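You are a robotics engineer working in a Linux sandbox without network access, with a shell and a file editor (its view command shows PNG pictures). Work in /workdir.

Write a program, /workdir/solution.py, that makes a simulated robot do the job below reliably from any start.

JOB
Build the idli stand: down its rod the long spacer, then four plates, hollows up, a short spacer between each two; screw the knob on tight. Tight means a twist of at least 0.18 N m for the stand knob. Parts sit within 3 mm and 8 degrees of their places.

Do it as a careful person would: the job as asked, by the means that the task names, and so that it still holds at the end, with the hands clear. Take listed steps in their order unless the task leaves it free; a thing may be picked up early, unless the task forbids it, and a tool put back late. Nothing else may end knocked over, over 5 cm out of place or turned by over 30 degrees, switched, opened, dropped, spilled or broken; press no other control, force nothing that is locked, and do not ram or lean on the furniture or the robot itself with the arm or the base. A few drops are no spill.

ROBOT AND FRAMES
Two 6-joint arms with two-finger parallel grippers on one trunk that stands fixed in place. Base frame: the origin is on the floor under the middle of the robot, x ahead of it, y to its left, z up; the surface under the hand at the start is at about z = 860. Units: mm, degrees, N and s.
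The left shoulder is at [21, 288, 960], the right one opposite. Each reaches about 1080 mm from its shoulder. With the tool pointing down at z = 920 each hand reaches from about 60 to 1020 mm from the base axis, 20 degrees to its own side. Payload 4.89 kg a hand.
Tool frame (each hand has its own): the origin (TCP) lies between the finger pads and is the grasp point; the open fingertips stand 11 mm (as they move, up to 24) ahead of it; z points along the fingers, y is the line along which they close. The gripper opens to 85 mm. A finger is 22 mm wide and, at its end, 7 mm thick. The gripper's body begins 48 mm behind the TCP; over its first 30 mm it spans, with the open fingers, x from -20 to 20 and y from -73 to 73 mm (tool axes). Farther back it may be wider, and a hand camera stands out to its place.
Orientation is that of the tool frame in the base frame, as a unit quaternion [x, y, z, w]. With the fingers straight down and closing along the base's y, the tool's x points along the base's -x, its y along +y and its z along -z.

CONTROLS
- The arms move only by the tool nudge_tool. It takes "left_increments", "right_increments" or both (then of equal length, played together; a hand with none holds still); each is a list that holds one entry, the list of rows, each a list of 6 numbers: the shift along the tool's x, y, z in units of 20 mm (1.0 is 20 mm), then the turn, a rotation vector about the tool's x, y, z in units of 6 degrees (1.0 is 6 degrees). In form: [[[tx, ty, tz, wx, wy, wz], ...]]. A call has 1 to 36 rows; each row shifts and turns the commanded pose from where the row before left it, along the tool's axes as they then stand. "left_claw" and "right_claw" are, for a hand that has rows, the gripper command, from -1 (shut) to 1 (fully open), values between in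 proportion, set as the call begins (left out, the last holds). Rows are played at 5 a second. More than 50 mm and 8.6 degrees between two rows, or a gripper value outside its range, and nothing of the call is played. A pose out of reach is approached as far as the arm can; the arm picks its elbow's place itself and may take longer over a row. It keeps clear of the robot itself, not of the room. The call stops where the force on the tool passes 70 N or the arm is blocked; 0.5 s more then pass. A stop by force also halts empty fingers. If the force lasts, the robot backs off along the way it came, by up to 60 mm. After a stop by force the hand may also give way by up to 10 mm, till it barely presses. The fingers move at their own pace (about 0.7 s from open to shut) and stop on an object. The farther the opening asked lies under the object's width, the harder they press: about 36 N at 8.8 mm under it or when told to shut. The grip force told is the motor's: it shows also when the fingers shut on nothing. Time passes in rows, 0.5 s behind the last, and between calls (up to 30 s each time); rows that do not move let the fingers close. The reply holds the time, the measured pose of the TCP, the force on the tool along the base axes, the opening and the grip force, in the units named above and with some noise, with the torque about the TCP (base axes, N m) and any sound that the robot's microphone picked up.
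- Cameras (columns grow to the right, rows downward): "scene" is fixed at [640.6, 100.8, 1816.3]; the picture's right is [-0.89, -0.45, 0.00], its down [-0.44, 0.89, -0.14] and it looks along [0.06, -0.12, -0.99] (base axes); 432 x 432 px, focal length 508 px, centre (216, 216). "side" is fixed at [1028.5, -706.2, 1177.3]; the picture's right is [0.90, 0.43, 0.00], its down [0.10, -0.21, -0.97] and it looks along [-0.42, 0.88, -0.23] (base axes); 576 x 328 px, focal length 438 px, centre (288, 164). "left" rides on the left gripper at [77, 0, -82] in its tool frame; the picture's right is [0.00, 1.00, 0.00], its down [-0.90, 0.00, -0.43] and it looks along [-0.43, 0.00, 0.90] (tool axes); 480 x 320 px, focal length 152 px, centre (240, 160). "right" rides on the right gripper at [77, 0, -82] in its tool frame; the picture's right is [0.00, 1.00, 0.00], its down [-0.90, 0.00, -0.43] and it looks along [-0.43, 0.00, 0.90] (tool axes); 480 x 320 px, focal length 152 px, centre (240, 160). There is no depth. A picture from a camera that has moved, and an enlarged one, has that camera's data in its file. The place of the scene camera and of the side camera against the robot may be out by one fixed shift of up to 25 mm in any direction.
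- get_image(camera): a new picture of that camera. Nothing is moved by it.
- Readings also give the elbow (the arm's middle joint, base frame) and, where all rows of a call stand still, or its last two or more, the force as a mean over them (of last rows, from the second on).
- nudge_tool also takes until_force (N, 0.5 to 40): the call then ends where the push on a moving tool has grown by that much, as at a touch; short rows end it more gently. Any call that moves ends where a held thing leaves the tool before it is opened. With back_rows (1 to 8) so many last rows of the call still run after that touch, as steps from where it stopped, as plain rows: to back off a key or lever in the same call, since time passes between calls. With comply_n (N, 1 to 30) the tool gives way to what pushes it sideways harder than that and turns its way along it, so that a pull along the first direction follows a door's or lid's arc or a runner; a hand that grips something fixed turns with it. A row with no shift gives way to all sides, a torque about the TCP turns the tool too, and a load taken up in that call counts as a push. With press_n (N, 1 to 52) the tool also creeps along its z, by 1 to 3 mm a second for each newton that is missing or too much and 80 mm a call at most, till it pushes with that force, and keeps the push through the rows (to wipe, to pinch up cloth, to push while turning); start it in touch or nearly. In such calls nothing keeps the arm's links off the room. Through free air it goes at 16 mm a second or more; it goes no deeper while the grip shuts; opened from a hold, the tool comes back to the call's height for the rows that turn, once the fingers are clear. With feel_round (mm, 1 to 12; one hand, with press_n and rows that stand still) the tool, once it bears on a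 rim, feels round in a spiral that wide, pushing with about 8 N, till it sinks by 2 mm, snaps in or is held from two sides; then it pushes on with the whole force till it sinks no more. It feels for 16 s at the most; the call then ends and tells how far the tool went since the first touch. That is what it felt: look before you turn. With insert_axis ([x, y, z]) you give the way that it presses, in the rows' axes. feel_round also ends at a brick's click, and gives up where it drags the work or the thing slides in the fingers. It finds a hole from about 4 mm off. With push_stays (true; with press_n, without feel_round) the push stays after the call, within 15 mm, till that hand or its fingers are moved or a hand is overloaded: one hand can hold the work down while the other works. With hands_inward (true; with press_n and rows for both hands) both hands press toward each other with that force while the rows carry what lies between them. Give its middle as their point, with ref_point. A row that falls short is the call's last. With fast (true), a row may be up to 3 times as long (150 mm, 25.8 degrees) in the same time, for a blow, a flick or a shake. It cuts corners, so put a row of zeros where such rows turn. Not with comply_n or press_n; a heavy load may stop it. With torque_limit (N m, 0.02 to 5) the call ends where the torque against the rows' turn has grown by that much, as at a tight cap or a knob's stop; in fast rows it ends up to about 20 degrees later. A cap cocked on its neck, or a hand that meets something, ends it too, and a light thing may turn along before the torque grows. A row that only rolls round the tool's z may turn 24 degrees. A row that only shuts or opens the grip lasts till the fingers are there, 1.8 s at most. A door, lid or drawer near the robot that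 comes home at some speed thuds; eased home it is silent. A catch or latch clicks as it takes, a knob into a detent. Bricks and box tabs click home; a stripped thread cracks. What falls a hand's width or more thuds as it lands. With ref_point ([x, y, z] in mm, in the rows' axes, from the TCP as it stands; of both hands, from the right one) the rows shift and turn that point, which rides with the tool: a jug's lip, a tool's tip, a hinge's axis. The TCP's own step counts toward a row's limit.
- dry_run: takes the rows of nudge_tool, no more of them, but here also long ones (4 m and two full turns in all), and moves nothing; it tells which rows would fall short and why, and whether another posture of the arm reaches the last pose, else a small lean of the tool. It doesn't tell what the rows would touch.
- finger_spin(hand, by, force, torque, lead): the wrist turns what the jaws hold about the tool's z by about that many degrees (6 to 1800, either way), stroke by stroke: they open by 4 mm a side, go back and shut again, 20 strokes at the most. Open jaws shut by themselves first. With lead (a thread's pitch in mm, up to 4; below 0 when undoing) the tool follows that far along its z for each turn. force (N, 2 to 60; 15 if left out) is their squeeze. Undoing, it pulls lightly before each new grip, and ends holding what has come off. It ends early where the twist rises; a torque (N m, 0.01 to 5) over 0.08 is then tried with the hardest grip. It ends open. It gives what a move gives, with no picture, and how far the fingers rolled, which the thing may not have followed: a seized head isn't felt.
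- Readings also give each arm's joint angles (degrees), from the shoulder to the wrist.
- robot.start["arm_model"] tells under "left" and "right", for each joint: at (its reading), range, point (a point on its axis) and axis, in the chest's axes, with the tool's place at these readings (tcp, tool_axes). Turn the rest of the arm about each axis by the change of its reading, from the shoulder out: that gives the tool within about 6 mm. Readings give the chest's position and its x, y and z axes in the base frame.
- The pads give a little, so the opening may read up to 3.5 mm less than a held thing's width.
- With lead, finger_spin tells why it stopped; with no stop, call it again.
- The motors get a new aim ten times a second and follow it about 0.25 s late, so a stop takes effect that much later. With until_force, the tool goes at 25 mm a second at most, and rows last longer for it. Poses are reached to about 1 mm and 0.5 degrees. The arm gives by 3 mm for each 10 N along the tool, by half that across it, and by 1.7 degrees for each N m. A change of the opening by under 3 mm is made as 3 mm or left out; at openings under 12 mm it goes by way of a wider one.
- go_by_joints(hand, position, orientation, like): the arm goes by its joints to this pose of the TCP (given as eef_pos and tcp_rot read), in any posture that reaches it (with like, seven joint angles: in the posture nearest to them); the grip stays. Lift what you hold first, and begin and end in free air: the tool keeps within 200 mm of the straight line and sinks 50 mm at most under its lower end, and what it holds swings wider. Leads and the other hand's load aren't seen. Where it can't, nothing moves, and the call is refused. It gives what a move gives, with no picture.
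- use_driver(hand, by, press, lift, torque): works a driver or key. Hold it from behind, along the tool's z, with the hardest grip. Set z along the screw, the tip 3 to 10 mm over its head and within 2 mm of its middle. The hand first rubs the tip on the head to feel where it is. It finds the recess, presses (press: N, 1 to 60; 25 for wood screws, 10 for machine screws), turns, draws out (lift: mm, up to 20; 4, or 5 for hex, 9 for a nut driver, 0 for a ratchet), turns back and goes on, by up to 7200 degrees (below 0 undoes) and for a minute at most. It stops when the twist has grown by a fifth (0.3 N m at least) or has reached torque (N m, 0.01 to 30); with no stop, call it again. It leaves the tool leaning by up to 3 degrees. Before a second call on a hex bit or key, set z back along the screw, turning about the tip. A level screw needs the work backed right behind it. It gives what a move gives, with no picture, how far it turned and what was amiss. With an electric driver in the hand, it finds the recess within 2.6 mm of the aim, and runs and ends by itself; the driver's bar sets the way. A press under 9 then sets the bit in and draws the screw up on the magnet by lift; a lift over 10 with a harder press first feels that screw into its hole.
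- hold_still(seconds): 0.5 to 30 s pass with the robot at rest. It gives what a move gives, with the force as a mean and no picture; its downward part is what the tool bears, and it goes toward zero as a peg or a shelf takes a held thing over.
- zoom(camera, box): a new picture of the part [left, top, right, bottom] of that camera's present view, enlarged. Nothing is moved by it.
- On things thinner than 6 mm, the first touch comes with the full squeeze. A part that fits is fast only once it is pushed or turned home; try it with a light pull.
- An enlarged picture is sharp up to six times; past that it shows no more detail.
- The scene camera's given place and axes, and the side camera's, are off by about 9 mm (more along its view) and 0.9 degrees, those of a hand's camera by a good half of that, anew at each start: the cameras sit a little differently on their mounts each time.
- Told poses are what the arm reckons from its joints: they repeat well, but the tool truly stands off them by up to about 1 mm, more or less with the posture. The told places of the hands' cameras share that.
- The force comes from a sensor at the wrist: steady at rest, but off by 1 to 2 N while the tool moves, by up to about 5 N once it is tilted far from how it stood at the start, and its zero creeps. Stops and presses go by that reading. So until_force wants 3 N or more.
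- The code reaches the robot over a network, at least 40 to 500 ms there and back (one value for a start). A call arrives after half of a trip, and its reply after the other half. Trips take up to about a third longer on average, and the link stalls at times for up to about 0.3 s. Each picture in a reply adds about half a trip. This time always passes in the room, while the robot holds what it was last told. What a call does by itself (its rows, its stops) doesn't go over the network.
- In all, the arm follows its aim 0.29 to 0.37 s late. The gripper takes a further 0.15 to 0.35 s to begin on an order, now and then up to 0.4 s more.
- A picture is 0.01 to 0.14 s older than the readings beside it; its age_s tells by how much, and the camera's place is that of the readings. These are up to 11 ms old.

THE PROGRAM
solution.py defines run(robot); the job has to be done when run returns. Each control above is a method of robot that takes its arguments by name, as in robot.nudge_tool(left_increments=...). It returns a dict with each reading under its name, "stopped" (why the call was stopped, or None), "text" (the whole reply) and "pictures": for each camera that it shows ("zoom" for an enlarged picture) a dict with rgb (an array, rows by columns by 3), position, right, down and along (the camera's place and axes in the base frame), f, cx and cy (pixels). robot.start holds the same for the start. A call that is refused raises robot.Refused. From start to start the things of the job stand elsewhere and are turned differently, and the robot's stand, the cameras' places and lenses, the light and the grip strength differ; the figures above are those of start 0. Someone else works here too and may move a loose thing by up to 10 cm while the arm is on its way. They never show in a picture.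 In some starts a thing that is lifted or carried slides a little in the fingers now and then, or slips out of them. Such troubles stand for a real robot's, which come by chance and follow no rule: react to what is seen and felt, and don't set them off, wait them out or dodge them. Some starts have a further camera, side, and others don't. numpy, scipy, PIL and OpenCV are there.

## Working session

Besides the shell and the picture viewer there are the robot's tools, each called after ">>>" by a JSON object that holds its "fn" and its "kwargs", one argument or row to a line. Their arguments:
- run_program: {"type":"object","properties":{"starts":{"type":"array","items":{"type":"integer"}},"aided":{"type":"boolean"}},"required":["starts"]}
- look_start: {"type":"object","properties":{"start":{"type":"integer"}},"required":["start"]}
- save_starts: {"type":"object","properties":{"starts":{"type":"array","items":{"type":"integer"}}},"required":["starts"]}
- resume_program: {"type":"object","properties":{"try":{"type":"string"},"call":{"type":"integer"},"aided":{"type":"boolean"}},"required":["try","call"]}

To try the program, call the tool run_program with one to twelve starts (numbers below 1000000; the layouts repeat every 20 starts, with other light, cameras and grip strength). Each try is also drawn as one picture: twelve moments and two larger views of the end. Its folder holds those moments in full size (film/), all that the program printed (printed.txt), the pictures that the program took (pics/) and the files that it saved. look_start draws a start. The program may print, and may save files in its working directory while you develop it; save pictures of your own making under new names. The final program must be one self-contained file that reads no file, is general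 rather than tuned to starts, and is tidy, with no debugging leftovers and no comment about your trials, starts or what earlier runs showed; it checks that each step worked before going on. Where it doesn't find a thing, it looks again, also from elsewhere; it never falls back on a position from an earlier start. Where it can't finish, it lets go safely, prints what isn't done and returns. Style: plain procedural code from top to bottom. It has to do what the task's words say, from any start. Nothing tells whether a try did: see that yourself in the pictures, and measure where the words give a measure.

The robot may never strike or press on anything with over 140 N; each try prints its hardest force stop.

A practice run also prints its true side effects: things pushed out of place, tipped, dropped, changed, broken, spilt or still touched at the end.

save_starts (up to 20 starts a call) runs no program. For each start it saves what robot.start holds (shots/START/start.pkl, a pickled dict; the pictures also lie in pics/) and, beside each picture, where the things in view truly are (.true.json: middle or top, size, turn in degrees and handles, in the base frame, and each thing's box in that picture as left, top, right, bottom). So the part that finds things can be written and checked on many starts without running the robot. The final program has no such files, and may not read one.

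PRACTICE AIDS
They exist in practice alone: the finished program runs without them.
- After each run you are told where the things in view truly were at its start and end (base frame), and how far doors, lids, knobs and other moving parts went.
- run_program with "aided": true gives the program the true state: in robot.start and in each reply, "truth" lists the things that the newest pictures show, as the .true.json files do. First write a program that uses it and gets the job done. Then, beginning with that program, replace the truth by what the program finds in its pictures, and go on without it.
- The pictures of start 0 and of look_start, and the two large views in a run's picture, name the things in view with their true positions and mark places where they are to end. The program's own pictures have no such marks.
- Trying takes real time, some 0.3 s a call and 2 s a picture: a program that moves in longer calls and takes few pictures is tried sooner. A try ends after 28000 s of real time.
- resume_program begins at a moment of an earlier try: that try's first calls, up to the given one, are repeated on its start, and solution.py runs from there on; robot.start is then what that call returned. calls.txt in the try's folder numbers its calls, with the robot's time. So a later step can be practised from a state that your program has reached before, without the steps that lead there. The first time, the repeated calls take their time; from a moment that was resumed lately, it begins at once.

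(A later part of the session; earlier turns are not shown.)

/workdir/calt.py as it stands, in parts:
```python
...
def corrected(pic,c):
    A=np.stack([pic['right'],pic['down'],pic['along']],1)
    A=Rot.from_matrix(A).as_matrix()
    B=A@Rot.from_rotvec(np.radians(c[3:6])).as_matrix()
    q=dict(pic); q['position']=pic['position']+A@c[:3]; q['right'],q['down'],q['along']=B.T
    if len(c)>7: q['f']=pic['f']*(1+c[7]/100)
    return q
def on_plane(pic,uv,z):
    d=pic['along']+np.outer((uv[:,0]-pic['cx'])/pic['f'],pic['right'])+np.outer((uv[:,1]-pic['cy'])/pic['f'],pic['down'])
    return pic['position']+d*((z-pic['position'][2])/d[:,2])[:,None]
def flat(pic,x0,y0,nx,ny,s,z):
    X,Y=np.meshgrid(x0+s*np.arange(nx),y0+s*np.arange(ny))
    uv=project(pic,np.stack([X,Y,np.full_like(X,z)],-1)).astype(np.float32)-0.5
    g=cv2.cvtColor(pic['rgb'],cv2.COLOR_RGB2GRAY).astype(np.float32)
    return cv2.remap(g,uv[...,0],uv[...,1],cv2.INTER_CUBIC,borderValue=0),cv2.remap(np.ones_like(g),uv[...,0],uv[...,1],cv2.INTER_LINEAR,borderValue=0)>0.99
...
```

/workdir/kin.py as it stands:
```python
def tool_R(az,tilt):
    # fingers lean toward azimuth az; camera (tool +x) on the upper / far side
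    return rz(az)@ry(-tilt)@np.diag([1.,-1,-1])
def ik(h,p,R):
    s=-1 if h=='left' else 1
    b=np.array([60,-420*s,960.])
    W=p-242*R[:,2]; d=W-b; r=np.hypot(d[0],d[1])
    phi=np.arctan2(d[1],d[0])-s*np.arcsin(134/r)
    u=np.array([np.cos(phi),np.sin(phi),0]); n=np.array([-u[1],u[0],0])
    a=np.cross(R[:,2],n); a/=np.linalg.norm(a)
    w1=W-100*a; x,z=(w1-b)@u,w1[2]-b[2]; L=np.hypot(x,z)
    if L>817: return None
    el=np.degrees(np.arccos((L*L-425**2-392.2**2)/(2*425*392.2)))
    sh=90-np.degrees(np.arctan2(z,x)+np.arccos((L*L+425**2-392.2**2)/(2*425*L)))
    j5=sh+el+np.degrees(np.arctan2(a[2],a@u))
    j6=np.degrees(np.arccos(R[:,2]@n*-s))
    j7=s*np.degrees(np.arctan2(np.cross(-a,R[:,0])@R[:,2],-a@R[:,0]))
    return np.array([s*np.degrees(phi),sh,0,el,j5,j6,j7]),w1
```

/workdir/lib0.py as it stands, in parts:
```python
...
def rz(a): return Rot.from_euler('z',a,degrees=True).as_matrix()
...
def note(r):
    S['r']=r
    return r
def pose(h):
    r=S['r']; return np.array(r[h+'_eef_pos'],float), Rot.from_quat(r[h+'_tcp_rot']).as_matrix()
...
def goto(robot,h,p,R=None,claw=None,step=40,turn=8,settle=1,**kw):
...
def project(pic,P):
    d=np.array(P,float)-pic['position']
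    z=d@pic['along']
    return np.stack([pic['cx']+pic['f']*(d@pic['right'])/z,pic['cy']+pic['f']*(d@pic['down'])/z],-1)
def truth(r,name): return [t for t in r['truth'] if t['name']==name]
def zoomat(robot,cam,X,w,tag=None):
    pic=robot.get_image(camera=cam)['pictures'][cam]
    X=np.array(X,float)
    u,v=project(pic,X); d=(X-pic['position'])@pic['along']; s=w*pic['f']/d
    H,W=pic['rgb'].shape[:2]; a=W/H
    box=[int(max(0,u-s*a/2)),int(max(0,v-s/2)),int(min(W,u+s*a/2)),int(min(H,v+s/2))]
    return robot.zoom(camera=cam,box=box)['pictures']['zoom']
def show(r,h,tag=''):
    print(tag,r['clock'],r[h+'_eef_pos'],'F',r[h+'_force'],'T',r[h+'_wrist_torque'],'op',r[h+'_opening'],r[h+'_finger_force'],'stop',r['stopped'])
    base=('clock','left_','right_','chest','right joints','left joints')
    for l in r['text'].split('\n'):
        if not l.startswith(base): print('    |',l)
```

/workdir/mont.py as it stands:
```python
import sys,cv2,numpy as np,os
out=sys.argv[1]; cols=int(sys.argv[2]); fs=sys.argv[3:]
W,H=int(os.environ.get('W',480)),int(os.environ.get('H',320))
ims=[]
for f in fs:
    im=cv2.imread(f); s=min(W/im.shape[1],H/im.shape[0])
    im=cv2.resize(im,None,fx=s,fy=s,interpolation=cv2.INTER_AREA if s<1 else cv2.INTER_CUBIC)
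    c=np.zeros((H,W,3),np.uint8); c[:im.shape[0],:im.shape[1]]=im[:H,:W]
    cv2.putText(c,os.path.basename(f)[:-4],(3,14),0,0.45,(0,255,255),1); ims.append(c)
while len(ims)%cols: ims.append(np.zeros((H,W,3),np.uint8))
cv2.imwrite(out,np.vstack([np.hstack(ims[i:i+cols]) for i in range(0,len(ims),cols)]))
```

```bash
cd /workdir; cat > meas.py <<'E'
src=open('calt.py').read().split("if __name__")[0]; exec(src)
import json,glob
def load(f):
    p={k:(np.array(v) if isinstance(v,list) else v) for k,v in json.load(open(f[:-4]+'.json')).items()}; p['rgb']=cv2.imread(f); return p
D=pickle.load(open('runs/006_start3/cal.pkl','rb'))
for d in D[:3]:
    a,b=d[1],d[2]
    P=on_plane(b,np.array([[240.,160]]),860)[0]
    A=flat(a,P[0]-50,P[1]-50,200,200,.5,860)[0];B=flat(b,P[0]-50,P[1]-50,200,200,.5,860)[0]
    print(b['f'],b['cx'],b['cy'],cv2.phaseCorrelate(A,cv2.GaussianBlur(B,(0,0),1),cv2.createHanningWindow((200,200),cv2.CV_32F)))
c=np.array([3.46,2.71,8.12,-.14,-.55,-.07,860.4])
def circ(p,C,r,z,im,k,col):
    t=np.radians(np.arange(0,360,8)); uv=project(p,np.stack([C[0]+r*np.cos(t),C[1]+r*np.sin(t),np.full_like(t,z)],-1))
    for u,v in uv: cv2.circle(im,(int(u*k),int(v*k)),1,col,-1)
def fit(p,C0,circles):
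    g=cv2.GaussianBlur(cv2.cvtColor(p['rgb'],cv2.COLOR_BGR2GRAY).astype(np.float32)**.5,(0,0),1)
    G=np.hypot(cv2.Sobel(g,-1,1,0),cv2.Sobel(g,-1,0,1))
    t=np.radians(np.arange(0,360,3))
    def sc(C,r,z):
        uv=(project(p,np.stack([C[0]+r*np.cos(t),C[1]+r*np.sin(t),np.full_like(t,z)],-1))-.5).astype(np.float32)
        return np.minimum(cv2.remap(G,uv[None,:,0],uv[None,:,1],1),4).mean()
    return sc
ims=[]
for f,C,cs in (('006',(636,-211),[(9,888),(4,888),(9,878),(14.5,876),(14.5,864)]),('012',(850,-75),[(9,892),(4.5,892),(9,879),(68,884),(64,879)]),('021',(700,100),[(48,872),(3,872)]),('018',(700,100),[(3,1011),(3,1020),(2.2,1021)])):
    p=corrected(load(f'runs/005_start3/pics/{f}_zoom.png'),c); k=2
    sc=fit(p,C,cs)
    if f!='018':
      best=max(((sc((C[0]+dx,C[1]+dy),*cs[0]),dx,dy) for dx in np.arange(-4,4,.2) for dy in np.arange(-4,4,.2)))
      print(f,best); C=(C[0]+best[1],C[1]+best[2])
      for r,z in cs:
        print('  ',r,z,np.array(max((sc(C,r+a,z+b),r+a,z+b) for a in np.arange(-1.5,1.5,.1) for b in np.arange(-2.5,2.5,.1))))
    im=cv2.resize((255*(p['rgb']/255.)**.55).astype(np.uint8),None,fx=k,fy=k,interpolation=cv2.INTER_CUBIC)
    for r,z in cs: circ(p,C,r,z,im,k,(0,255,0))
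    o=np.zeros((640,960,3),np.uint8); o[:im.shape[0],:im.shape[1]]=im[:640,:960]; ims.append(o[::-1,::-1])
cv2.imwrite('v/m.png',np.vstack([np.hstack(ims[:2]),np.hstack(ims[2:])]))
E
python3 meas.py
```

```text
304.1 240.0 240.0 ((0.520126014614263, -0.013045871856789404), 1.0186539148330689)
304.1 240.0 240.0 ((0.005129244022114676, 0.4566068999543802), 0.7559551078796387)
304.1 240.0 240.0 ((0.3354908115635311, 0.07199236686182076), 0.8946110248565674)
006 (np.float32(3.9292467), np.float64(1.0000000000000044), np.float64(1.8000000000000052))
   9 888 [  3.94   8.9  888.1 ]
   4 888 [  4.    4.4 888.2]
   9 878 [  2.15   9.2  878.1 ]
   14.5 876 [  2.38  14.7  874.8 ]
   14.5 864 [  1.81  14.4  863.  ]
012 (np.float32(3.4280953), np.float64(0.4000000000000039), np.float64(1.4000000000000048))
   9 892 [  3.49   8.8  892.  ]
   4.5 892 [  4.    4.2 892. ]
   9 879 [  2.57   9.7  880.8 ]
   68 884 [  3.41  68.9  884.8 ]
   64 879 [  2.41  65.4  879.5 ]
021 (np.float32(1.8874325), np.float64(1.8000000000000052), np.float64(3.800000000000007))
   48 872 [  1.91  48.2  872.2 ]
   3 872 [  0.44   2.2  874.4 ]
```

View /workdir/v/m.png

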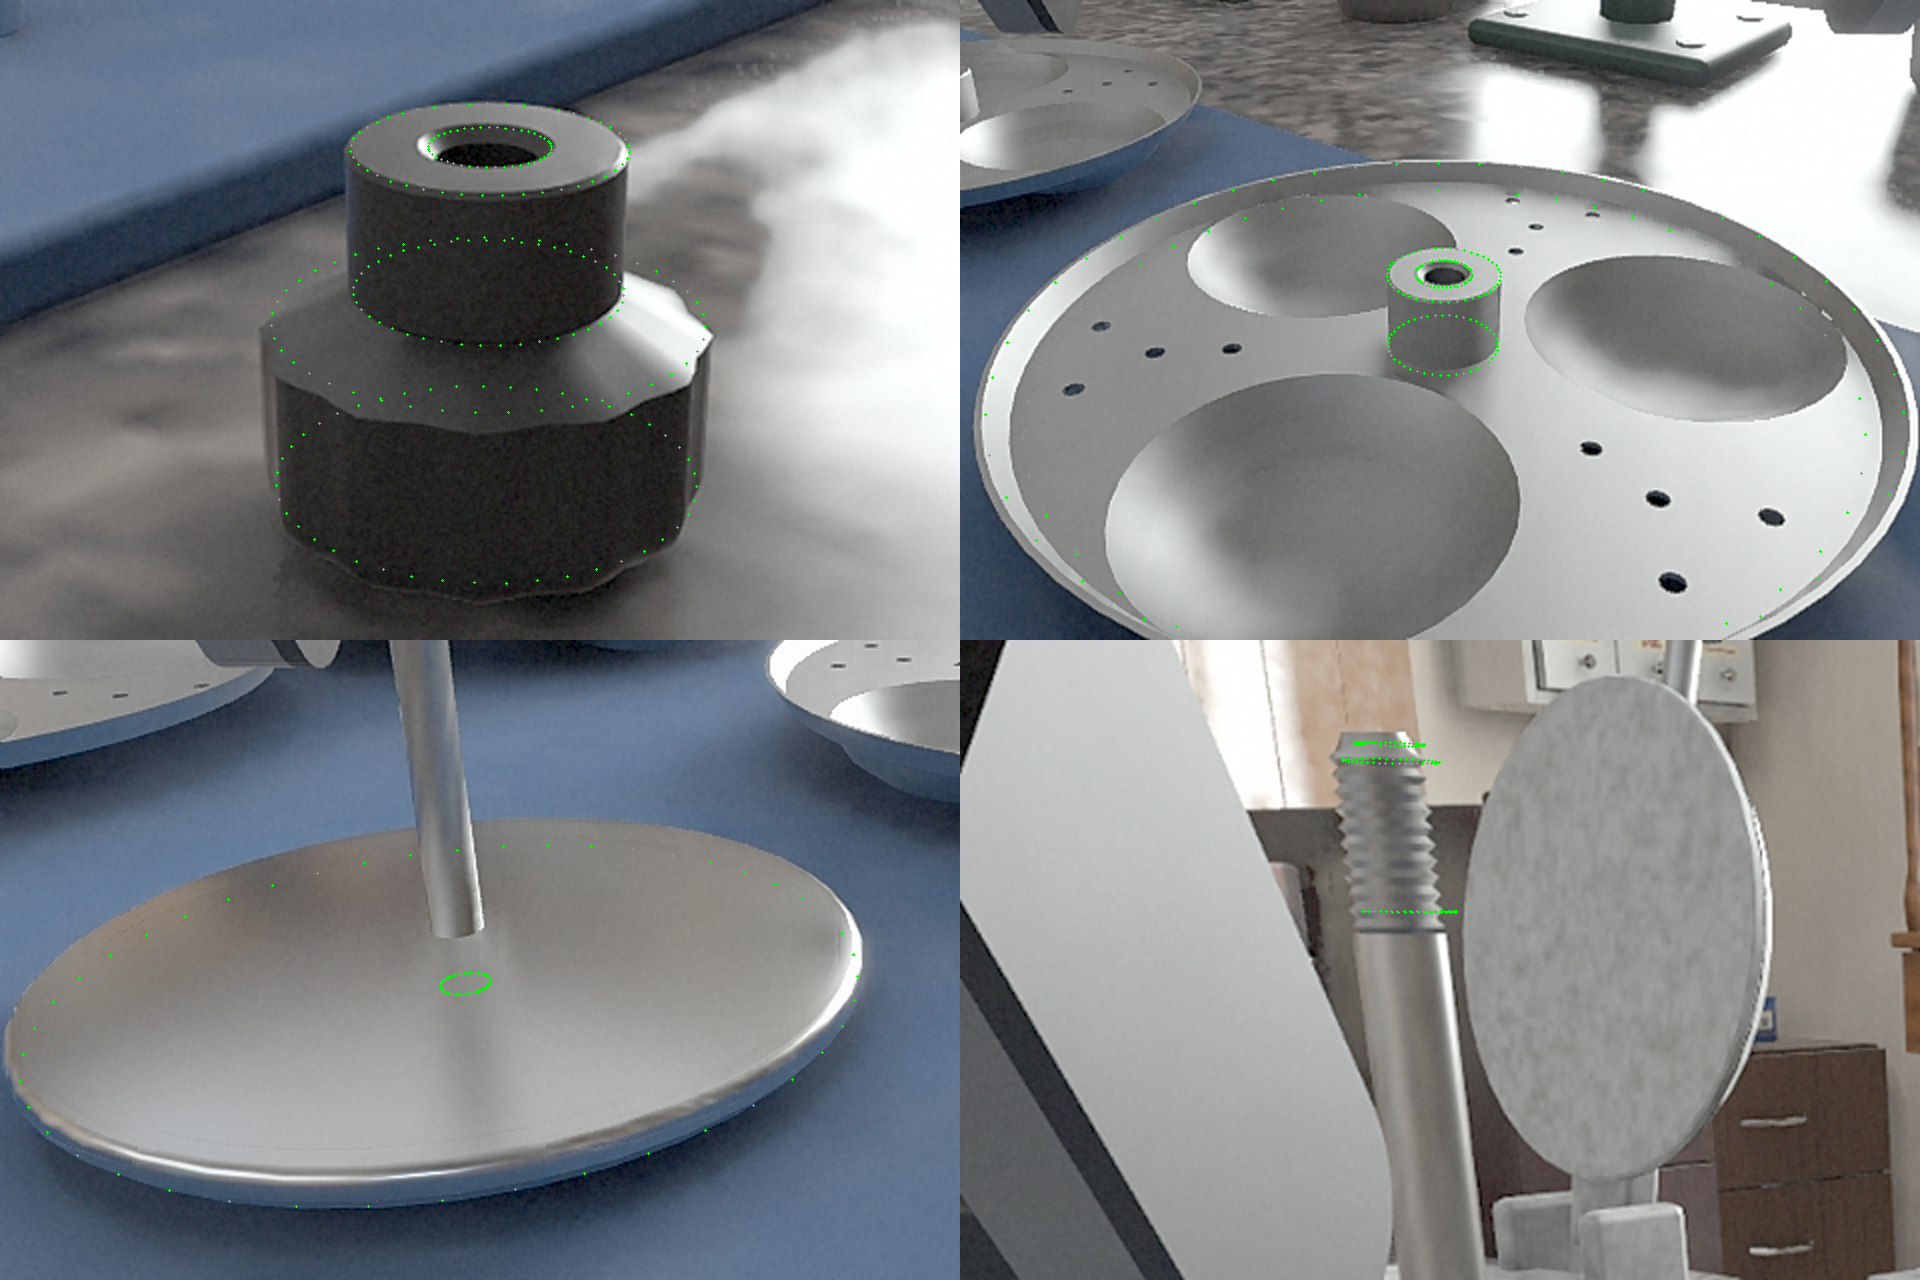

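```bash
cd /workdir; cat > plan0.py <<'E'
def hand_balls(w):
    B=[]
    for s in(-1,1):
        for x in(-1,1):
            B+=[(10*x,s*(w/2+10),-18,10),(8*x,s*(w/2+22),-35,12),(-45,8*s,-100+9*x,14)]
        B+=[(0,s*56,-64,17),(0,s*22,-68,22)]
    B+=[(0,0,z,40) for z in(-115,-145,-175,-205)]+[(0,0,-242,52),(84,0,-96,22),(58,0,-115,12)]
    return np.array(B,float)
def balls(h,p,R,w):
    k=ik(h,p,R)
    if k is None: return None,None
    q,w1=k; s=-1 if h=='left' else 1
    B=hand_balls(w); B[:,:3]=p+B[:,:3]@R.T
    phi=np.radians(q[0]*s); n=np.array([-np.sin(phi),np.cos(phi),0])
    A=[np.r_[w1-s*n*d,52] for d in(0,65,130)]+[np.r_[(w1+p-242*R[:,2])/2,45]]
    return q,np.vstack([B,A])
def gap(B,obs):
    O=np.array(obs,float)
    dr=np.maximum(np.hypot(B[:,None,0]-O[:,0],B[:,None,1]-O[:,1])-O[:,2],0)
    dz=np.maximum(B[:,None,2]-O[:,3],0)
    return (np.hypot(dr,dz)-B[:,3:]).min()
def grip_pose(xyz,R):
    return np.array(xyz,float)-R@np.array([-11,0,24.3])
def quality(h,p,R,w,obs):
    q,B=balls(h,p,R,w)
    if q is None or q[3]<18 or q[3]>155 or abs(q[6])>165 or not 25<q[5]<155: return -99,None
    return gap(B,obs),q
E
cat > e4.py <<'E'
def fine(robot,h,p,R,tol=0.25):
    for i in range(4):
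        r=goto(robot,h,p,R,settle=1)
        e=pose(h)[0]-p; a=np.degrees(Rot.from_matrix(pose(h)[1].T@R).magnitude())
        print('     fine',e.round(1),round(a,2))
        if abs(e).max()<tol: break
    return r
def look(robot,cam='scene'):
    return robot.get_image(camera=cam)
def run(robot):
    np.set_printoptions(precision=1,suppress=True)
    r=note(robot.start); Z=868
    T=lambda n:[np.array(t['centre']) for t in truth(r,n)]
    F=T('idli stand foot')[0]; K=T('stand knob')[0]
    plates=sorted(T('idli plate'),key=lambda c:abs(c[1]-F[1])); shorts=sorted(T('short spacer'),key=lambda c:np.linalg.norm(c-F))
    seq=[('long',T('long spacer')[0])]
    for i in range(4): seq+=[('plate',plates[i])]+([('short',shorts[i])] if i<3 else [])
    top=876; side={'left':-1,'right':1}
    home={'left':np.array([480,330,1120.]),'right':np.array([480,-330,1120.])}
    for h in home:
        goto(robot,h,home[h],tool_R(side[h]*110,0)); goto(robot,h,home[h],tool_R(side[h]*60,45))
    for i,(kind,c) in enumerate(seq):
        tilt=50 if kind=='long' else 45
        zc={'long':12,'plate':13,'short':1.5}[kind]; dia=18 if kind=='plate' else 16
        bottom={'long':0,'plate':9,'short':0}[kind]
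        obs=[(0,0,5000,Z),(K[0],K[1],15,Z+28)]+[(q[0],q[1],69 if k=='plate' else 8,Z+{'plate':20,'long':26,'short':14}[k]) for k,q in seq[i+1:]]
        stand=[(F[0],F[1],3,1021),(F[0],F[1],69 if i>1 else 48,top)]
        best=None
        for h in side:
            picks=[];puts=[]
            for az in range(-120,121,10):
                R=tool_R(az,tilt); g=grip_pose([c[0],c[1],Z+zc],R)
                v,q=quality(h,g,R,40,obs+stand); v2,q2=quality(h,g+[0,0,180],R,40,obs+stand)
                if q is not None and q2 is not None and q[6]>0: picks.append((min(v,v2,15)+min(q[3],60)/10-abs(q[6]-140)/20,az,v))
                g=grip_pose([F[0],F[1],top+zc-bottom],R)
                v,q=quality(h,g,R,40,obs); v2,q2=quality(h,g+[0,0,170],R,40,obs)
                if q is not None and q2 is not None and q[6]>0: puts.append((min(v,v2,15)+min(q[3],60)/10-abs(q[6]-140)/20,az,v))
            if picks and puts:
                cand=(max(picks)[0]+max(puts)[0],h,max(picks),max(puts))
                if best is None or cand>best: best=cand
        _,h,pk,pt=best; print(kind,c,h,np.array(pk),np.array(pt))
        R=tool_R(pk[1],tilt); g=grip_pose([c[0],c[1],Z+zc],R)
        goto(robot,h,[g[0],g[1],1090],R,claw=40/42.5-1)
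        fine(robot,h,g+[0,0,35],R)
        zoomat(robot,h,c,50)
        rr=goto(robot,h,g,R,step=5,until_force=5,settle=0)
        rr=goto(robot,h,pose(h)[0],R,claw=-1,settle=5);show(rr,h,'grip')
        g=pose(h)[0]
        rr=goto(robot,h,g+[0,0,175],R,step=20,settle=3);show(rr,h,'lifted')
        R2=tool_R(pt[1],tilt); G=grip_pose([F[0],F[1],1021+zc-bottom],R2)
        u=rz(pt[1])[:,0]
        goto(robot,h,G+[0,0,20]-90*u,R2,step=20,turn=5)
        z=zoomat(robot,h,[F[0],F[1],1021],50)
        fine(robot,h,G+[0,0,4],R2)
        z=zoomat(robot,h,[F[0],F[1],1040],50)
        zoomat(robot,'side',[F[0],F[1],1030],120)
        print('   ',[(t['name'],t['centre'],t.get('tilt')) for t in look(robot,h)['truth'] if np.hypot(*(np.array(t['centre'])-F)[:2])<20])
        rr=goto(robot,h,G+[0,0,-20],R2,step=3,until_force=4,settle=0);show(rr,h,'enter')
        if not rr['stopped']:
            rr=goto(robot,h,G+[0,0,top-1021-8],R2,step=5,until_force=4,settle=0);show(rr,h,'seat')
        seat=pose(h)[0][2]-G[2]+1021; print('  seat z',seat,'expected',top)
        zoomat(robot,'side',[F[0],F[1],960],200)
        rr=goto(robot,h,pose(h)[0],R2,claw=34/42.5-1,settle=4)
        rr=goto(robot,h,pose(h)[0]-60*R2[:,2],R2,step=15,until_force=6)
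        rr=goto(robot,h,np.r_[pose(h)[0][:2],1100],R2,step=30)
        tt=[t for t in look(robot,h)['truth'] if np.hypot(*(np.array(t['centre'])-F)[:2])<20]
        print('   ',[(t['name'],t['centre'],t.get('tilt'),t.get('yaw')) for t in tt])
        top=max(t['foot_top_z'][1] for t in tt if t['name'] in('idli plate','long spacer','short spacer'))
        F=np.array([t for t in tt if 'foot' in t['name']][0]['centre']) if any('foot' in t['name'] for t in tt) else F
        goto(robot,h,home[h],tool_R(side[h]*60,45))
E
cat lib0.py kin.py plan0.py e4.py > solution.py
```

```text
(no output)
```

>>> {"fn": "run_program", "kwargs": {
  "starts": [6],
  "aided": true
}}

```text
start 6: the program ran to its end; ended at 425 s after 249 calls; force stops 0; side effects: none; picture: runs/007_start6/film.png
truly, at the start (base frame, mm): long spacer middle [725.0, 10.0, 881.0], turned -90.0 degrees; idli plate middle [700.0, 275.0, 880.0], turned -90.0 degrees; short spacer middle [665.0, -50.0, 875.0], turned -90.0 degrees; idli plate middle [850.0, 275.0, 880.0], turned -65.0 degrees; short spacer middle [665.0, -110.0, 875.0], turned -90.0 degrees; idli plate middle [850.0, 100.0, 880.0], turned -40.0 degrees; short spacer middle [665.0, 10.0, 875.0], turned -90.0 degrees; idli plate middle [850.0, -75.0, 880.0], turned -15.0 degrees; stand knob middle [736.0, -58.0, 882.0], turned -92.0 degrees; idli stand foot middle [700.0, 100.0, 944.0], turned -90.0 degrees; coconut half middle [690.0, -340.0, 885.0], turned -90.0 degrees; peanut meal bowl middle [650.0, -440.0, 879.0], turned -90.0 degrees; blue parts board middle [775.0, 100.0, 864.0], turned -90.0 degrees
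truly, at the end (base frame, mm): idli plate middle [700.0, 102.0, 940.0], turned -100.0 degrees; idli plate middle [700.0, 102.0, 969.0], turned -74.0 degrees; short spacer middle [700.0, 102.0, 988.0], turned -77.0 degrees; idli plate middle [700.0, 102.0, 910.0], turned -31.0 degrees; idli plate middle [700.0, 102.0, 999.0], turned 3.0 degrees; stand knob middle [736.0, -58.0, 882.0], turned -92.0 degrees; coconut half middle [690.0, -340.0, 885.0], turned -90.0 degrees; peanut meal bowl middle [650.0, -440.0, 879.0], turned -90.0 degrees; idli stand foot middle [700.0, 102.0, 944.0], turned -90.0 degrees; third top prep drawer middle [490.0, 235.0, 717.0], slid to 0.0 (shut 0.0, open 290.0); rolling pin middle [800.0, 435.0, 879.0], turned -90.0 degrees; round rolling board middle [735.0, 600.0, 877.0], turned -90.0 degrees; spice box lid middle [750.0, -630.0, 932.0], turned -90.0 degrees
truly, parts that move: third top prep drawer slides from 0 (shut) to 290 (open) mm: 0 at the start, 0 to 0 on the way, 0 at the end; coffee mill crank turns from 0 (shut) to 360 (open) degrees: 0 at the start, 0 to 0 on the way, 0 at the end; coconut scraper crank turns from 0 (shut) to 360 (open) degrees: 0 at the start, 0 to 0 on the way, 0 at the end; lime press lever turns from 0 (shut) to 100 (open) degrees: 100 at the start, 100 to 100 on the way, 100 at the end
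's line, as far along as the tool got
    | stopped in row 8 (right hand): the force on the tool changed by as much as was asked; the commanded pose now lies on the row's line, as far along as the tool got
  seat z 1007.239130624115 expected 982.0
    [('long spacer', [700.0, 102.0, 893.0], 0, -111.0), ('idli plate', [700.0, 102.0, 940.0], 0, -100.0), ('short spacer', [700.0, 102.0, 959.0], 0, -90.0), ('idli plate', [700.0, 102.0, 970.0], 0, -74.0), ('short spacer', [700.0, 102.0, 989.0], 0, -77.0), ('idli plate', [700.0, 102.0, 910.0], 0, -31.0), ('short spacer', [700.0, 102.0, 929.0], 0, -89.0), ('idli stand foot', [700.0, 102.0, 944.0], 0, -90.0)]
plate [850. -75. 880.] right [20.7 50.  33.6] [ 21.   70.  152.6]
     fine [ 1.2 -0.3 -0.1] 0.2
     fine [-0.2 -0.2  0.4] 0.27
     fine [ 0.2 -0.2 -0.7] 0.34
     fine [ 0.1 -0.5  0.6] 0.34
grip 392.5 [843.4, -81.0, 906.0] F [1.5, 1.4, 1.1] T [-0.15, 0.05, 0.04] op 16.7 41.7 stop None
lifted 396.1 [843.4, -80.8, 1080.5] F [0.6, 1.5, -0.9] T [-0.06, -0.02, -0.05] op 16.7 42.1 stop None
     fine [ 0.6 -0.1 -0.1] 0.22
     fine [ 0.7 -0.4 -0.3] 0.33
     fine [-0.7 -0.2  0.7] 0.22
     fine [-0.1  0.3 -0.5] 0.33
    [('long spacer', [700.0, 102.0, 893.0], 0), ('idli plate', [700.0, 102.0, 940.0], 0), ('short spacer', [700.0, 102.0, 959.0], 0), ('idli plate', [700.0, 102.0, 970.0], 0), ('short spacer', [700.0, 102.0, 989.0], 0), ('idli plate', [700.0, 102.0, 910.0], 0), ('short spacer', [700.0, 102.0, 929.0], 0), ('idli plate', [700.0, 102.0, 1028.0], 0), ('idli stand foot', [700.0, 102.0, 944.0], 0)]
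enter 412.5 [697.0, 93.5, 1036.5] F [1.4, 1.9, -0.9] T [-0.09, -0.03, -0.01] op 16.7 41.7 stop stopped in row 8 (right hand): the force on the tool changed by as much as was asked; the commanded pose now lies on the row's line, as far along as the tool got
    | stopped in row 8 (right hand): the force on the tool changed by as much as was asked; the commanded pose now lies on the row's line, as far along as the tool got
  seat z 1007.5391306241149 expected 996.0
    [('long spacer', [700.0, 102.0, 893.0], 0, -111.0), ('idli plate', [700.0, 102.0, 940.0], 0, -100.0), ('short spacer', [700.0, 102.0, 958.0], 0, -90.0), ('idli plate', [700.0, 102.0, 969.0], 0, -74.0), ('short spacer', [700.0, 102.0, 988.0], 0, -77.0), ('idli plate', [700.0, 102.0, 910.0], 0, -31.0), ('short spacer', [700.0, 102.0, 929.0], 0, -89.0), ('idli plate', [700.0, 102.0, 999.0], 0, 3.0), ('idli stand foot', [700.0, 102.0, 944.0], 0, -90.0)]
```

```bash
cd /workdir; grep -v '^    |' runs/007_start6/printed.txt | sed 's/stop stopped in row/STOP/; s/ (.* hand): the force.*//; s/idli //g; s/ spacer//g; s/\.0//g' | cut -c1-190 | awk '/fine/{printf "%s;", $0; next}{print}' | sed 's/     fine//g' | head -75
```

```text
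long [725.  10. 881.] right [19.1 90.  18.5] [20.9 70.  38. ]
 [ 0.1 -0.7  0.6] 0.17; [ 1.   0.  -0.4] 0.17; [-0.4  0.   0.9] 0.35; [-0.5 -0.3 -0.2] 0.21;grip 28.4 [725.9, -1.9, 904] F [0, 2, -1.2] T [-02, -02, 03] op 16 41.9 stop None
lifted 31.9 [725.6, -2, 1078.8] F [0.9, 2.5, -1.7] T [-06, 05, 0.11] op 16 41.9 stop None
 [-0.6  0.7  0.1] 0.12; [0.4 0.  0.1] 0.12; [ 0.  -0.6  0.1] 0.38; [ 0.4  0.2 -0.2] 0.44;    [('long', [700, 100, 1038], 0), ('stand foot', [700, 100, 944], 0)]
enter 47.5 [696.2, 88.9, 1037.2] F [0.1, 0.8, -0.2] T [-05, 0, 01] op 16 42.1 stop None
seat 53.8 [696, 89.6, 915.7] F [0.7, 1.9, 1.1] T [-08, -05, -01] op 16 41.7 STOP 27
  seat z 879.6537722103085 expected 876
    [('long', [700, 101, 893], 0, -110), ('stand foot', [700, 101, 944], 0, -90)]
plate [850. 100. 880.] right [20.6 60.  33.6] [21.  70.  62.6]
 [ 1.  -0.5 -0.1] 0.61; [ 0.5  0.  -0.2] 0.43; [-0.3 -0.1  0.1] 0.36; [-0.3 -0.1  0.1] 0.36;grip 84.1 [844.8, 91.8, 905.8] F [0.7, 1.9, -0.2] T [-09, 0, -01] op 17.7 41.9 stop None
lifted 87.6 [845.5, 91.1, 1081.1] F [0.3, 1.6, -0.3] T [-0.13, 0, -07] op 17.7 42 stop None
 [-0.1  0.5 -0.7] 0.24; [ 0.8 -0.3  0.3] 0.43; [-0.4 -0.6  0.1] 0.48; [-0.1  0.5 -0.1] 0.31;    [('long', [700, 101, 893], 0), ('plate', [700, 102, 1028], 1), ('stand foot', [700, 101, 944], 0)]
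enter 104.1 [697, 92, 1029.2] F [0.8, 1.3, -0.4] T [-0.12, 06, 06] op 17.7 42.1 stop None
seat 109.4 [697.2, 93.1, 935.9] F [0.9, 2.5, 1.3] T [-0.14, 04, 02] op 17.7 42 STOP 21
  seat z 906.9391306241149 expected 906
    [('long', [700, 102, 893], 0, -111), ('plate', [700, 102, 910], 0, -31), ('stand foot', [700, 102, 944], 0, -90)]
short [665.  10. 875.] right [20.6 70.  17.6] [21.  70.  76.1]
 [0.1 0.6 0. ] 0.44; [0.2 0.7 0.2] 0.32; [ 0.  -0.9  0. ] 0.3; [-0.7  0.1 -0.1] 0.19;grip 139 [662.3, 1, 894.6] F [0.4, 1.8, -0.6] T [-0.1, -04, -02] op 15 41.4 stop None
lifted 142.6 [662.2, 0.6, 1069.6] F [0.5, 2.2, -0.6] T [-0.13, -02, -04] op 15 41.8 stop None
 [-1.1 -0.3  0. ] 0.39; [1.1 0.  0. ] 0.3; [-0.7  0.   0.1] 0.27; [-0.7  0.   0.1] 0.27;    [('long', [700, 102, 893], 0), ('plate', [700, 102, 910], 0), ('short', [699, 102, 1032], 0), ('stand foot', [700, 102, 944], 0)]
enter 157.4 [697.3, 93.2, 1027.4] F [0.8, 2.2, 0.3] T [-0.22, 06, 01] op 15 41.8 stop None
seat 162.1 [697.6, 92.7, 948.1] F [1, 2.3, 1] T [-09, -03, -01] op 15 41.9 STOP 18
  seat z 921.639130624115 expected 922
    [('long', [700, 102, 893], 0, -111), ('plate', [700, 102, 910], 0, -31), ('short', [701, 102, 929], 0, -89), ('stand foot', [700, 102, 944], 0, -90)]
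plate [700. 275. 880.] left [ 20.9 -40.   33.6] [ 20.8 -50.   92.6]
 [0.6 0.8 0.3] 0.33; [ 0.   0.2 -0.3] 0.32; [-0.2  0.1  0.1] 0.23;grip 189.3 [692.6, 280.9, 906.4] F [-0.9, -1.2, 0.9] T [0.15, -03, 0.15] op 18 42 stop None
lifted 192.7 [692, 281.3, 1080.9] F [-1.2, -1.8, -0.5] T [0.15, -0.15, 0.19] op 18 41.5 stop None
 [-0.6 -0.2 -0.5] 0.27; [0.4 0.3 0. ] 0.5; [ 0.5  0.2 -0.1] 0.32; [-0.9 -0.   0. ] 0.41;    [('long', [700, 102, 893], 0), ('plate', [699, 102, 1028], 0), ('plate', [700, 102, 910], 0), ('short', [701, 102, 929], 0), ('stand foot', [700, 102, 944], 0)]
enter 208.7 [693.9, 109.1, 1030.5] F [-1.5, -0.6, -0.4] T [06, -0.19, 0.16] op 18 41.7 stop None
seat 212.7 [694.3, 109, 966.2] F [-0.6, -1.1, 0.7] T [0, -0.15, 0.11] op 18 41.3 STOP 15
  seat z 937.239130624115 expected 936
    [('long', [700, 102, 893], 0, -111), ('plate', [700, 102, 940], 0, -101), ('plate', [700, 102, 910], 0, -31), ('short', [701, 102, 929], 0, -89), ('stand foot', [700, 102, 944], 0, -90)]
short [665. -50. 875.] right [20.3 70.  17.6] [ 21.   70.  106.1]
 [ 0.7  0.2 -0.6] 0.2; [-0.6  0.1  0.4] 0.2; [-0.1 -0.3 -0.6] 0.54; [-0.1 -0.1  0.1] 0.47;grip 241.2 [661.9, -59.2, 894.8] F [0.3, 2.1, -0.7] T [-0.1, -03, -03] op 15 41.8 stop None
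lifted 244.7 [662.2, -59.4, 1069.7] F [0.5, 1.5, -0.9] T [-04, -02, -01] op 15 41.3 stop None
 [ 0.6 -0.1 -0.3] 0.36; [ 0.5 -0.2 -0.3] 0.44; [-0.5  0.6  0.5] 0.32; [-0.5 -0.9 -0.3] 0.27;    [('long', [700, 102, 893], 0), ('plate', [700, 102, 940], 0), ('short', [700, 102, 1032], 0), ('plate', [700, 102, 910], 0), ('short', [701, 102, 929], 0), ('stand foot', [700, 102, 944]
enter 260.2 [697.2, 93.2, 1027.3] F [0, 1.9, -0.4] T [-0.14, -04, -05] op 15 41.6 stop None
seat 263.7 [696.8, 93.1, 978.3] F [0.5, 1.9, 0] T [-06, -02, 01] op 15 41.8 STOP 12
  seat z 951.8391306241149 expected 952
    [('long', [700, 102, 893], 0, -111), ('plate', [700, 102, 940], 0, -101), ('short', [700, 102, 959], 0, -90), ('plate', [700, 102, 910], 0, -31), ('short', [701, 102, 929], 0, -89), ('st
plate [850. 275. 880.] left [ 21.  -40.   33.6] [ 20.8 -50.  122.6]
 [-0.1  0.4 -0.4] 0.12; [-0.1  0.5 -0.1] 0.12; [ 0.1 -0.5  0.1] 0.3; [ 0.1 -0.5  0. ] 0.3;grip 292.8 [843, 280.8, 905.8] F [-0.7, -0.7, 0.2] T [08, -09, 0.1] op 16.7 42 stop None
lifted 296.3 [842.7, 281, 1081.4] F [-1, -1, 0.3] T [0.12, -06, 0.13] op 16.7 42.2 stop None
 [-0.4 -0.3 -0.6] 0.21; [0.3 0.3 0.1] 0.31; [0.3 0.2 0.1] 0.35; [ 0.  -0.3 -0.2] 0.28;    [('long', [700, 102, 893], 0), ('plate', [700, 102, 940], 0), ('short', [700, 102, 959], 0), ('plate', [700, 102, 1028], 0), ('plate', [700, 102, 910], 0), ('short', [701, 102, 929], 0),
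enter 313.2 [694.1, 109.1, 1030.5] F [0.1, -1.2, -0.3] T [0.1, -02, 09] op 16.7 41.9 stop None
seat 316.1 [694.3, 109.3, 995.9] F [-0.7, -1.1, 1.3] T [06, -0.12, 0.12] op 16.7 41.8 STOP 9
  seat z 966.9391306241149 expected 966
    [('long', [700, 102, 893], 0, -111), ('plate', [700, 102, 940], 0, -100), ('short', [700, 102, 959], 0, -90), ('plate', [700, 102, 970], 0, -74), ('plate', [700, 102, 910], 0, -31), ('sh
short [ 665. -110.  875.] right [20.8 50.  22.1] [ 21.   70.  136.1]
 [0.9 0.1 0.1] 08; [0.9 0.1 0.1] 08; [-1.  0.  0.] 0.48; [0.4 0.  0.1] 0.34;grip 344.1 [659.1, -117, 894.6] F [0.8, 1.2, 0.6] T [-09, 02, -02] op 16 41.7 stop None
lifted 347.6 [659, -117.4, 1069] F [-0.3, 2, -0.2] T [-0.14, -08, -0.15] op 16 41.7 stop None
 [-0.9 -0.1 -0.1] 0.22; [ 0.7  0.2 -0.3] 0.17; [ 0.1 -0.6  0.9] 0.54; [-0.2  0.4 -0.5] 0.17;    [('long', [700, 102, 893], 0), ('plate', [700, 102, 940], 0), ('short', [700, 102, 959], 0), ('plate', [700, 102, 970], 0), ('short', [700, 102, 1032], 0), ('plate', [700, 102, 910], 0),
enter 363.4 [696.8, 93.3, 1033.7] F [0.8, 0.6, -0.3] T [-05, 0, 02] op 16 41.7 STOP 8
  seat z 1007.239130624115 expected 982
    [('long', [700, 102, 893], 0, -111), ('plate', [700, 102, 940], 0, -100), ('short', [700, 102, 959], 0, -90), ('plate', [700, 102, 970], 0, -74), ('short', [700, 102, 989], 0, -77), ('pl
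plate [850. -75. 880.] right [20.7 50.  33.6] [ 21.   70.  152.6]
 [ 1.2 -0.3 -0.1] 0.2; [-0.2 -0.2  0.4] 0.27; [ 0.2 -0.2 -0.7] 0.34; [ 0.1 -0.5  0.6] 0.34;grip 392.5 [843.4, -81, 906] F [1.5, 1.4, 1.1] T [-0.15, 05, 04] op 16.7 41.7 stop None
lifted 396.1 [843.4, -80.8, 1080.5] F [0.6, 1.5, -0.9] T [-06, -02, -05] op 16.7 42.1 stop None
 [ 0.6 -0.1 -0.1] 0.22; [ 0.7 -0.4 -0.3] 0.33; [-0.7 -0.2  0.7] 0.22; [-0.1  0.3 -0.5] 0.33;    [('long', [700, 102, 893], 0), ('plate', [700, 102, 940], 0), ('short', [700, 102, 959], 0), ('plate', [700, 102, 970], 0), ('short', [700, 102, 989], 0), ('plate', [700, 102, 910], 0), 
enter 412.5 [697, 93.5, 1036.5] F [1.4, 1.9, -0.9] T [-09, -03, -01] op 16.7 41.7 STOP 8
  seat z 1007.5391306241149 expected 996
    [('long', [700, 102, 893], 0, -111), ('plate', [700, 102, 940], 0, -100), ('short', [700, 102, 958], 0, -90), ('plate', [700, 102, 969], 0, -74), ('short', [700, 102, 988], 0, -77), ('pl
```

```bash
cd /workdir; W=384 H=256 python3 mont.py v/m.png 5 $(ls runs/007_start6/pics/*zoom.png | head -25)
```

```text
(no output)
```

View /workdir/v/m.png

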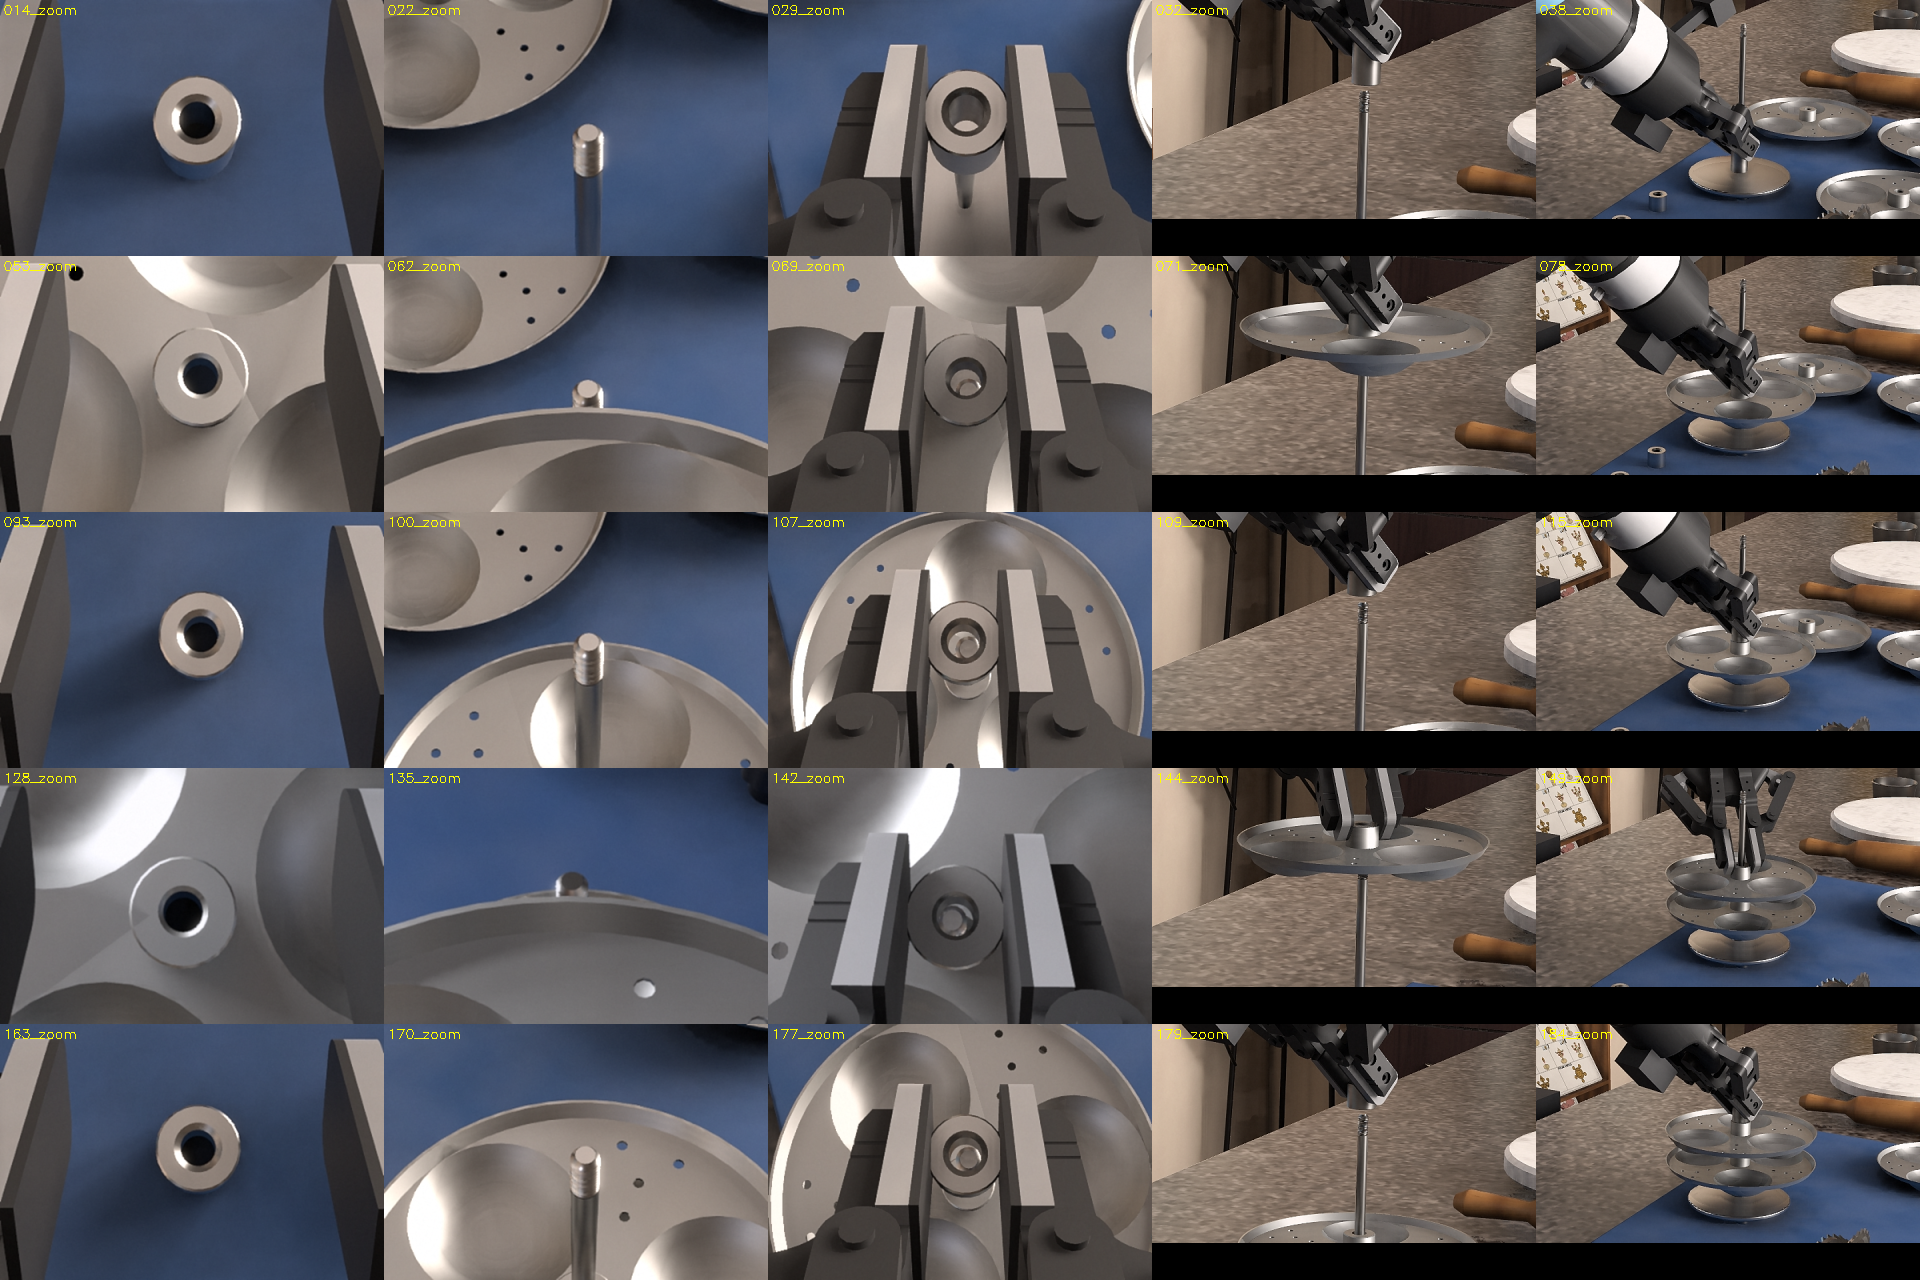

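```bash
cd /workdir; tail -2 runs/007_start6/calls.txt; cat > e5.py <<'E'
def tr(robot,cam='side'):
    t=robot.get_image(camera=cam)['truth']
    print('     T',[(q['name'][-6:],q['centre'],q.get('yaw'),q.get('tilt')) for q in t if q['name'] in('stand knob','idli stand foot') or (q['name']=='idli plate' and q['centre'][2]>990)])
def run(robot):
    np.set_printoptions(precision=1,suppress=True)
    r=note(robot.start); h='left'
    K=np.array([736,-58,868.]); F=np.array([700,102,1021.5])
    goto(robot,'right',[400,-450,1150])
    R=tool_R(-80,0)
    goto(robot,h,[600,100,1100],R,claw=50/42.5-1)
    goto(robot,h,K+[0,0,200],R)
    goto(robot,h,K+[0,0,70],R)
    zoomat(robot,h,K+[0,0,20],60)
    goto(robot,h,K+[0,0,34.7],R,step=5,until_force=5)
    r=goto(robot,h,K+[0,0,34.7],R,claw=-1,settle=5);show(r,h)
    goto(robot,h,K+[0,0,205],R,step=20)
    print(r['left_joint angles'])
    goto(robot,h,F+[0,0,50],R,step=20)
    r=goto(robot,h,F+[0,0,40],R,step=20,settle=3);show(r,h);tr(robot)
    zoomat(robot,h,F+[0,0,10],70)
    zoomat(robot,'side',F,80)
    r=goto(robot,h,F+[0,0,20],R,step=2,until_force=4,settle=0);show(r,h,'touch');tr(robot)
    zoomat(robot,'side',F,80)
    for k in range(4):
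        r=note(robot.finger_spin(hand=h,by=1080,force=15,lead=1.0));show(r,h,'spin');tr(robot)
        zoomat(robot,'side',F,80)
    r=note(robot.finger_spin(hand=h,by=360,force=30,lead=1.0,torque=0.3));show(r,h,'spin');tr(robot)
    zoomat(robot,'side',F,80)
    goto(robot,h,F+[0,0,90],claw=0.5);tr(robot)
E
cat lib0.py kin.py plan0.py e5.py > solution.py
```

```text
248 421.3 s get_image
249 425.0 s nudge_tool
```

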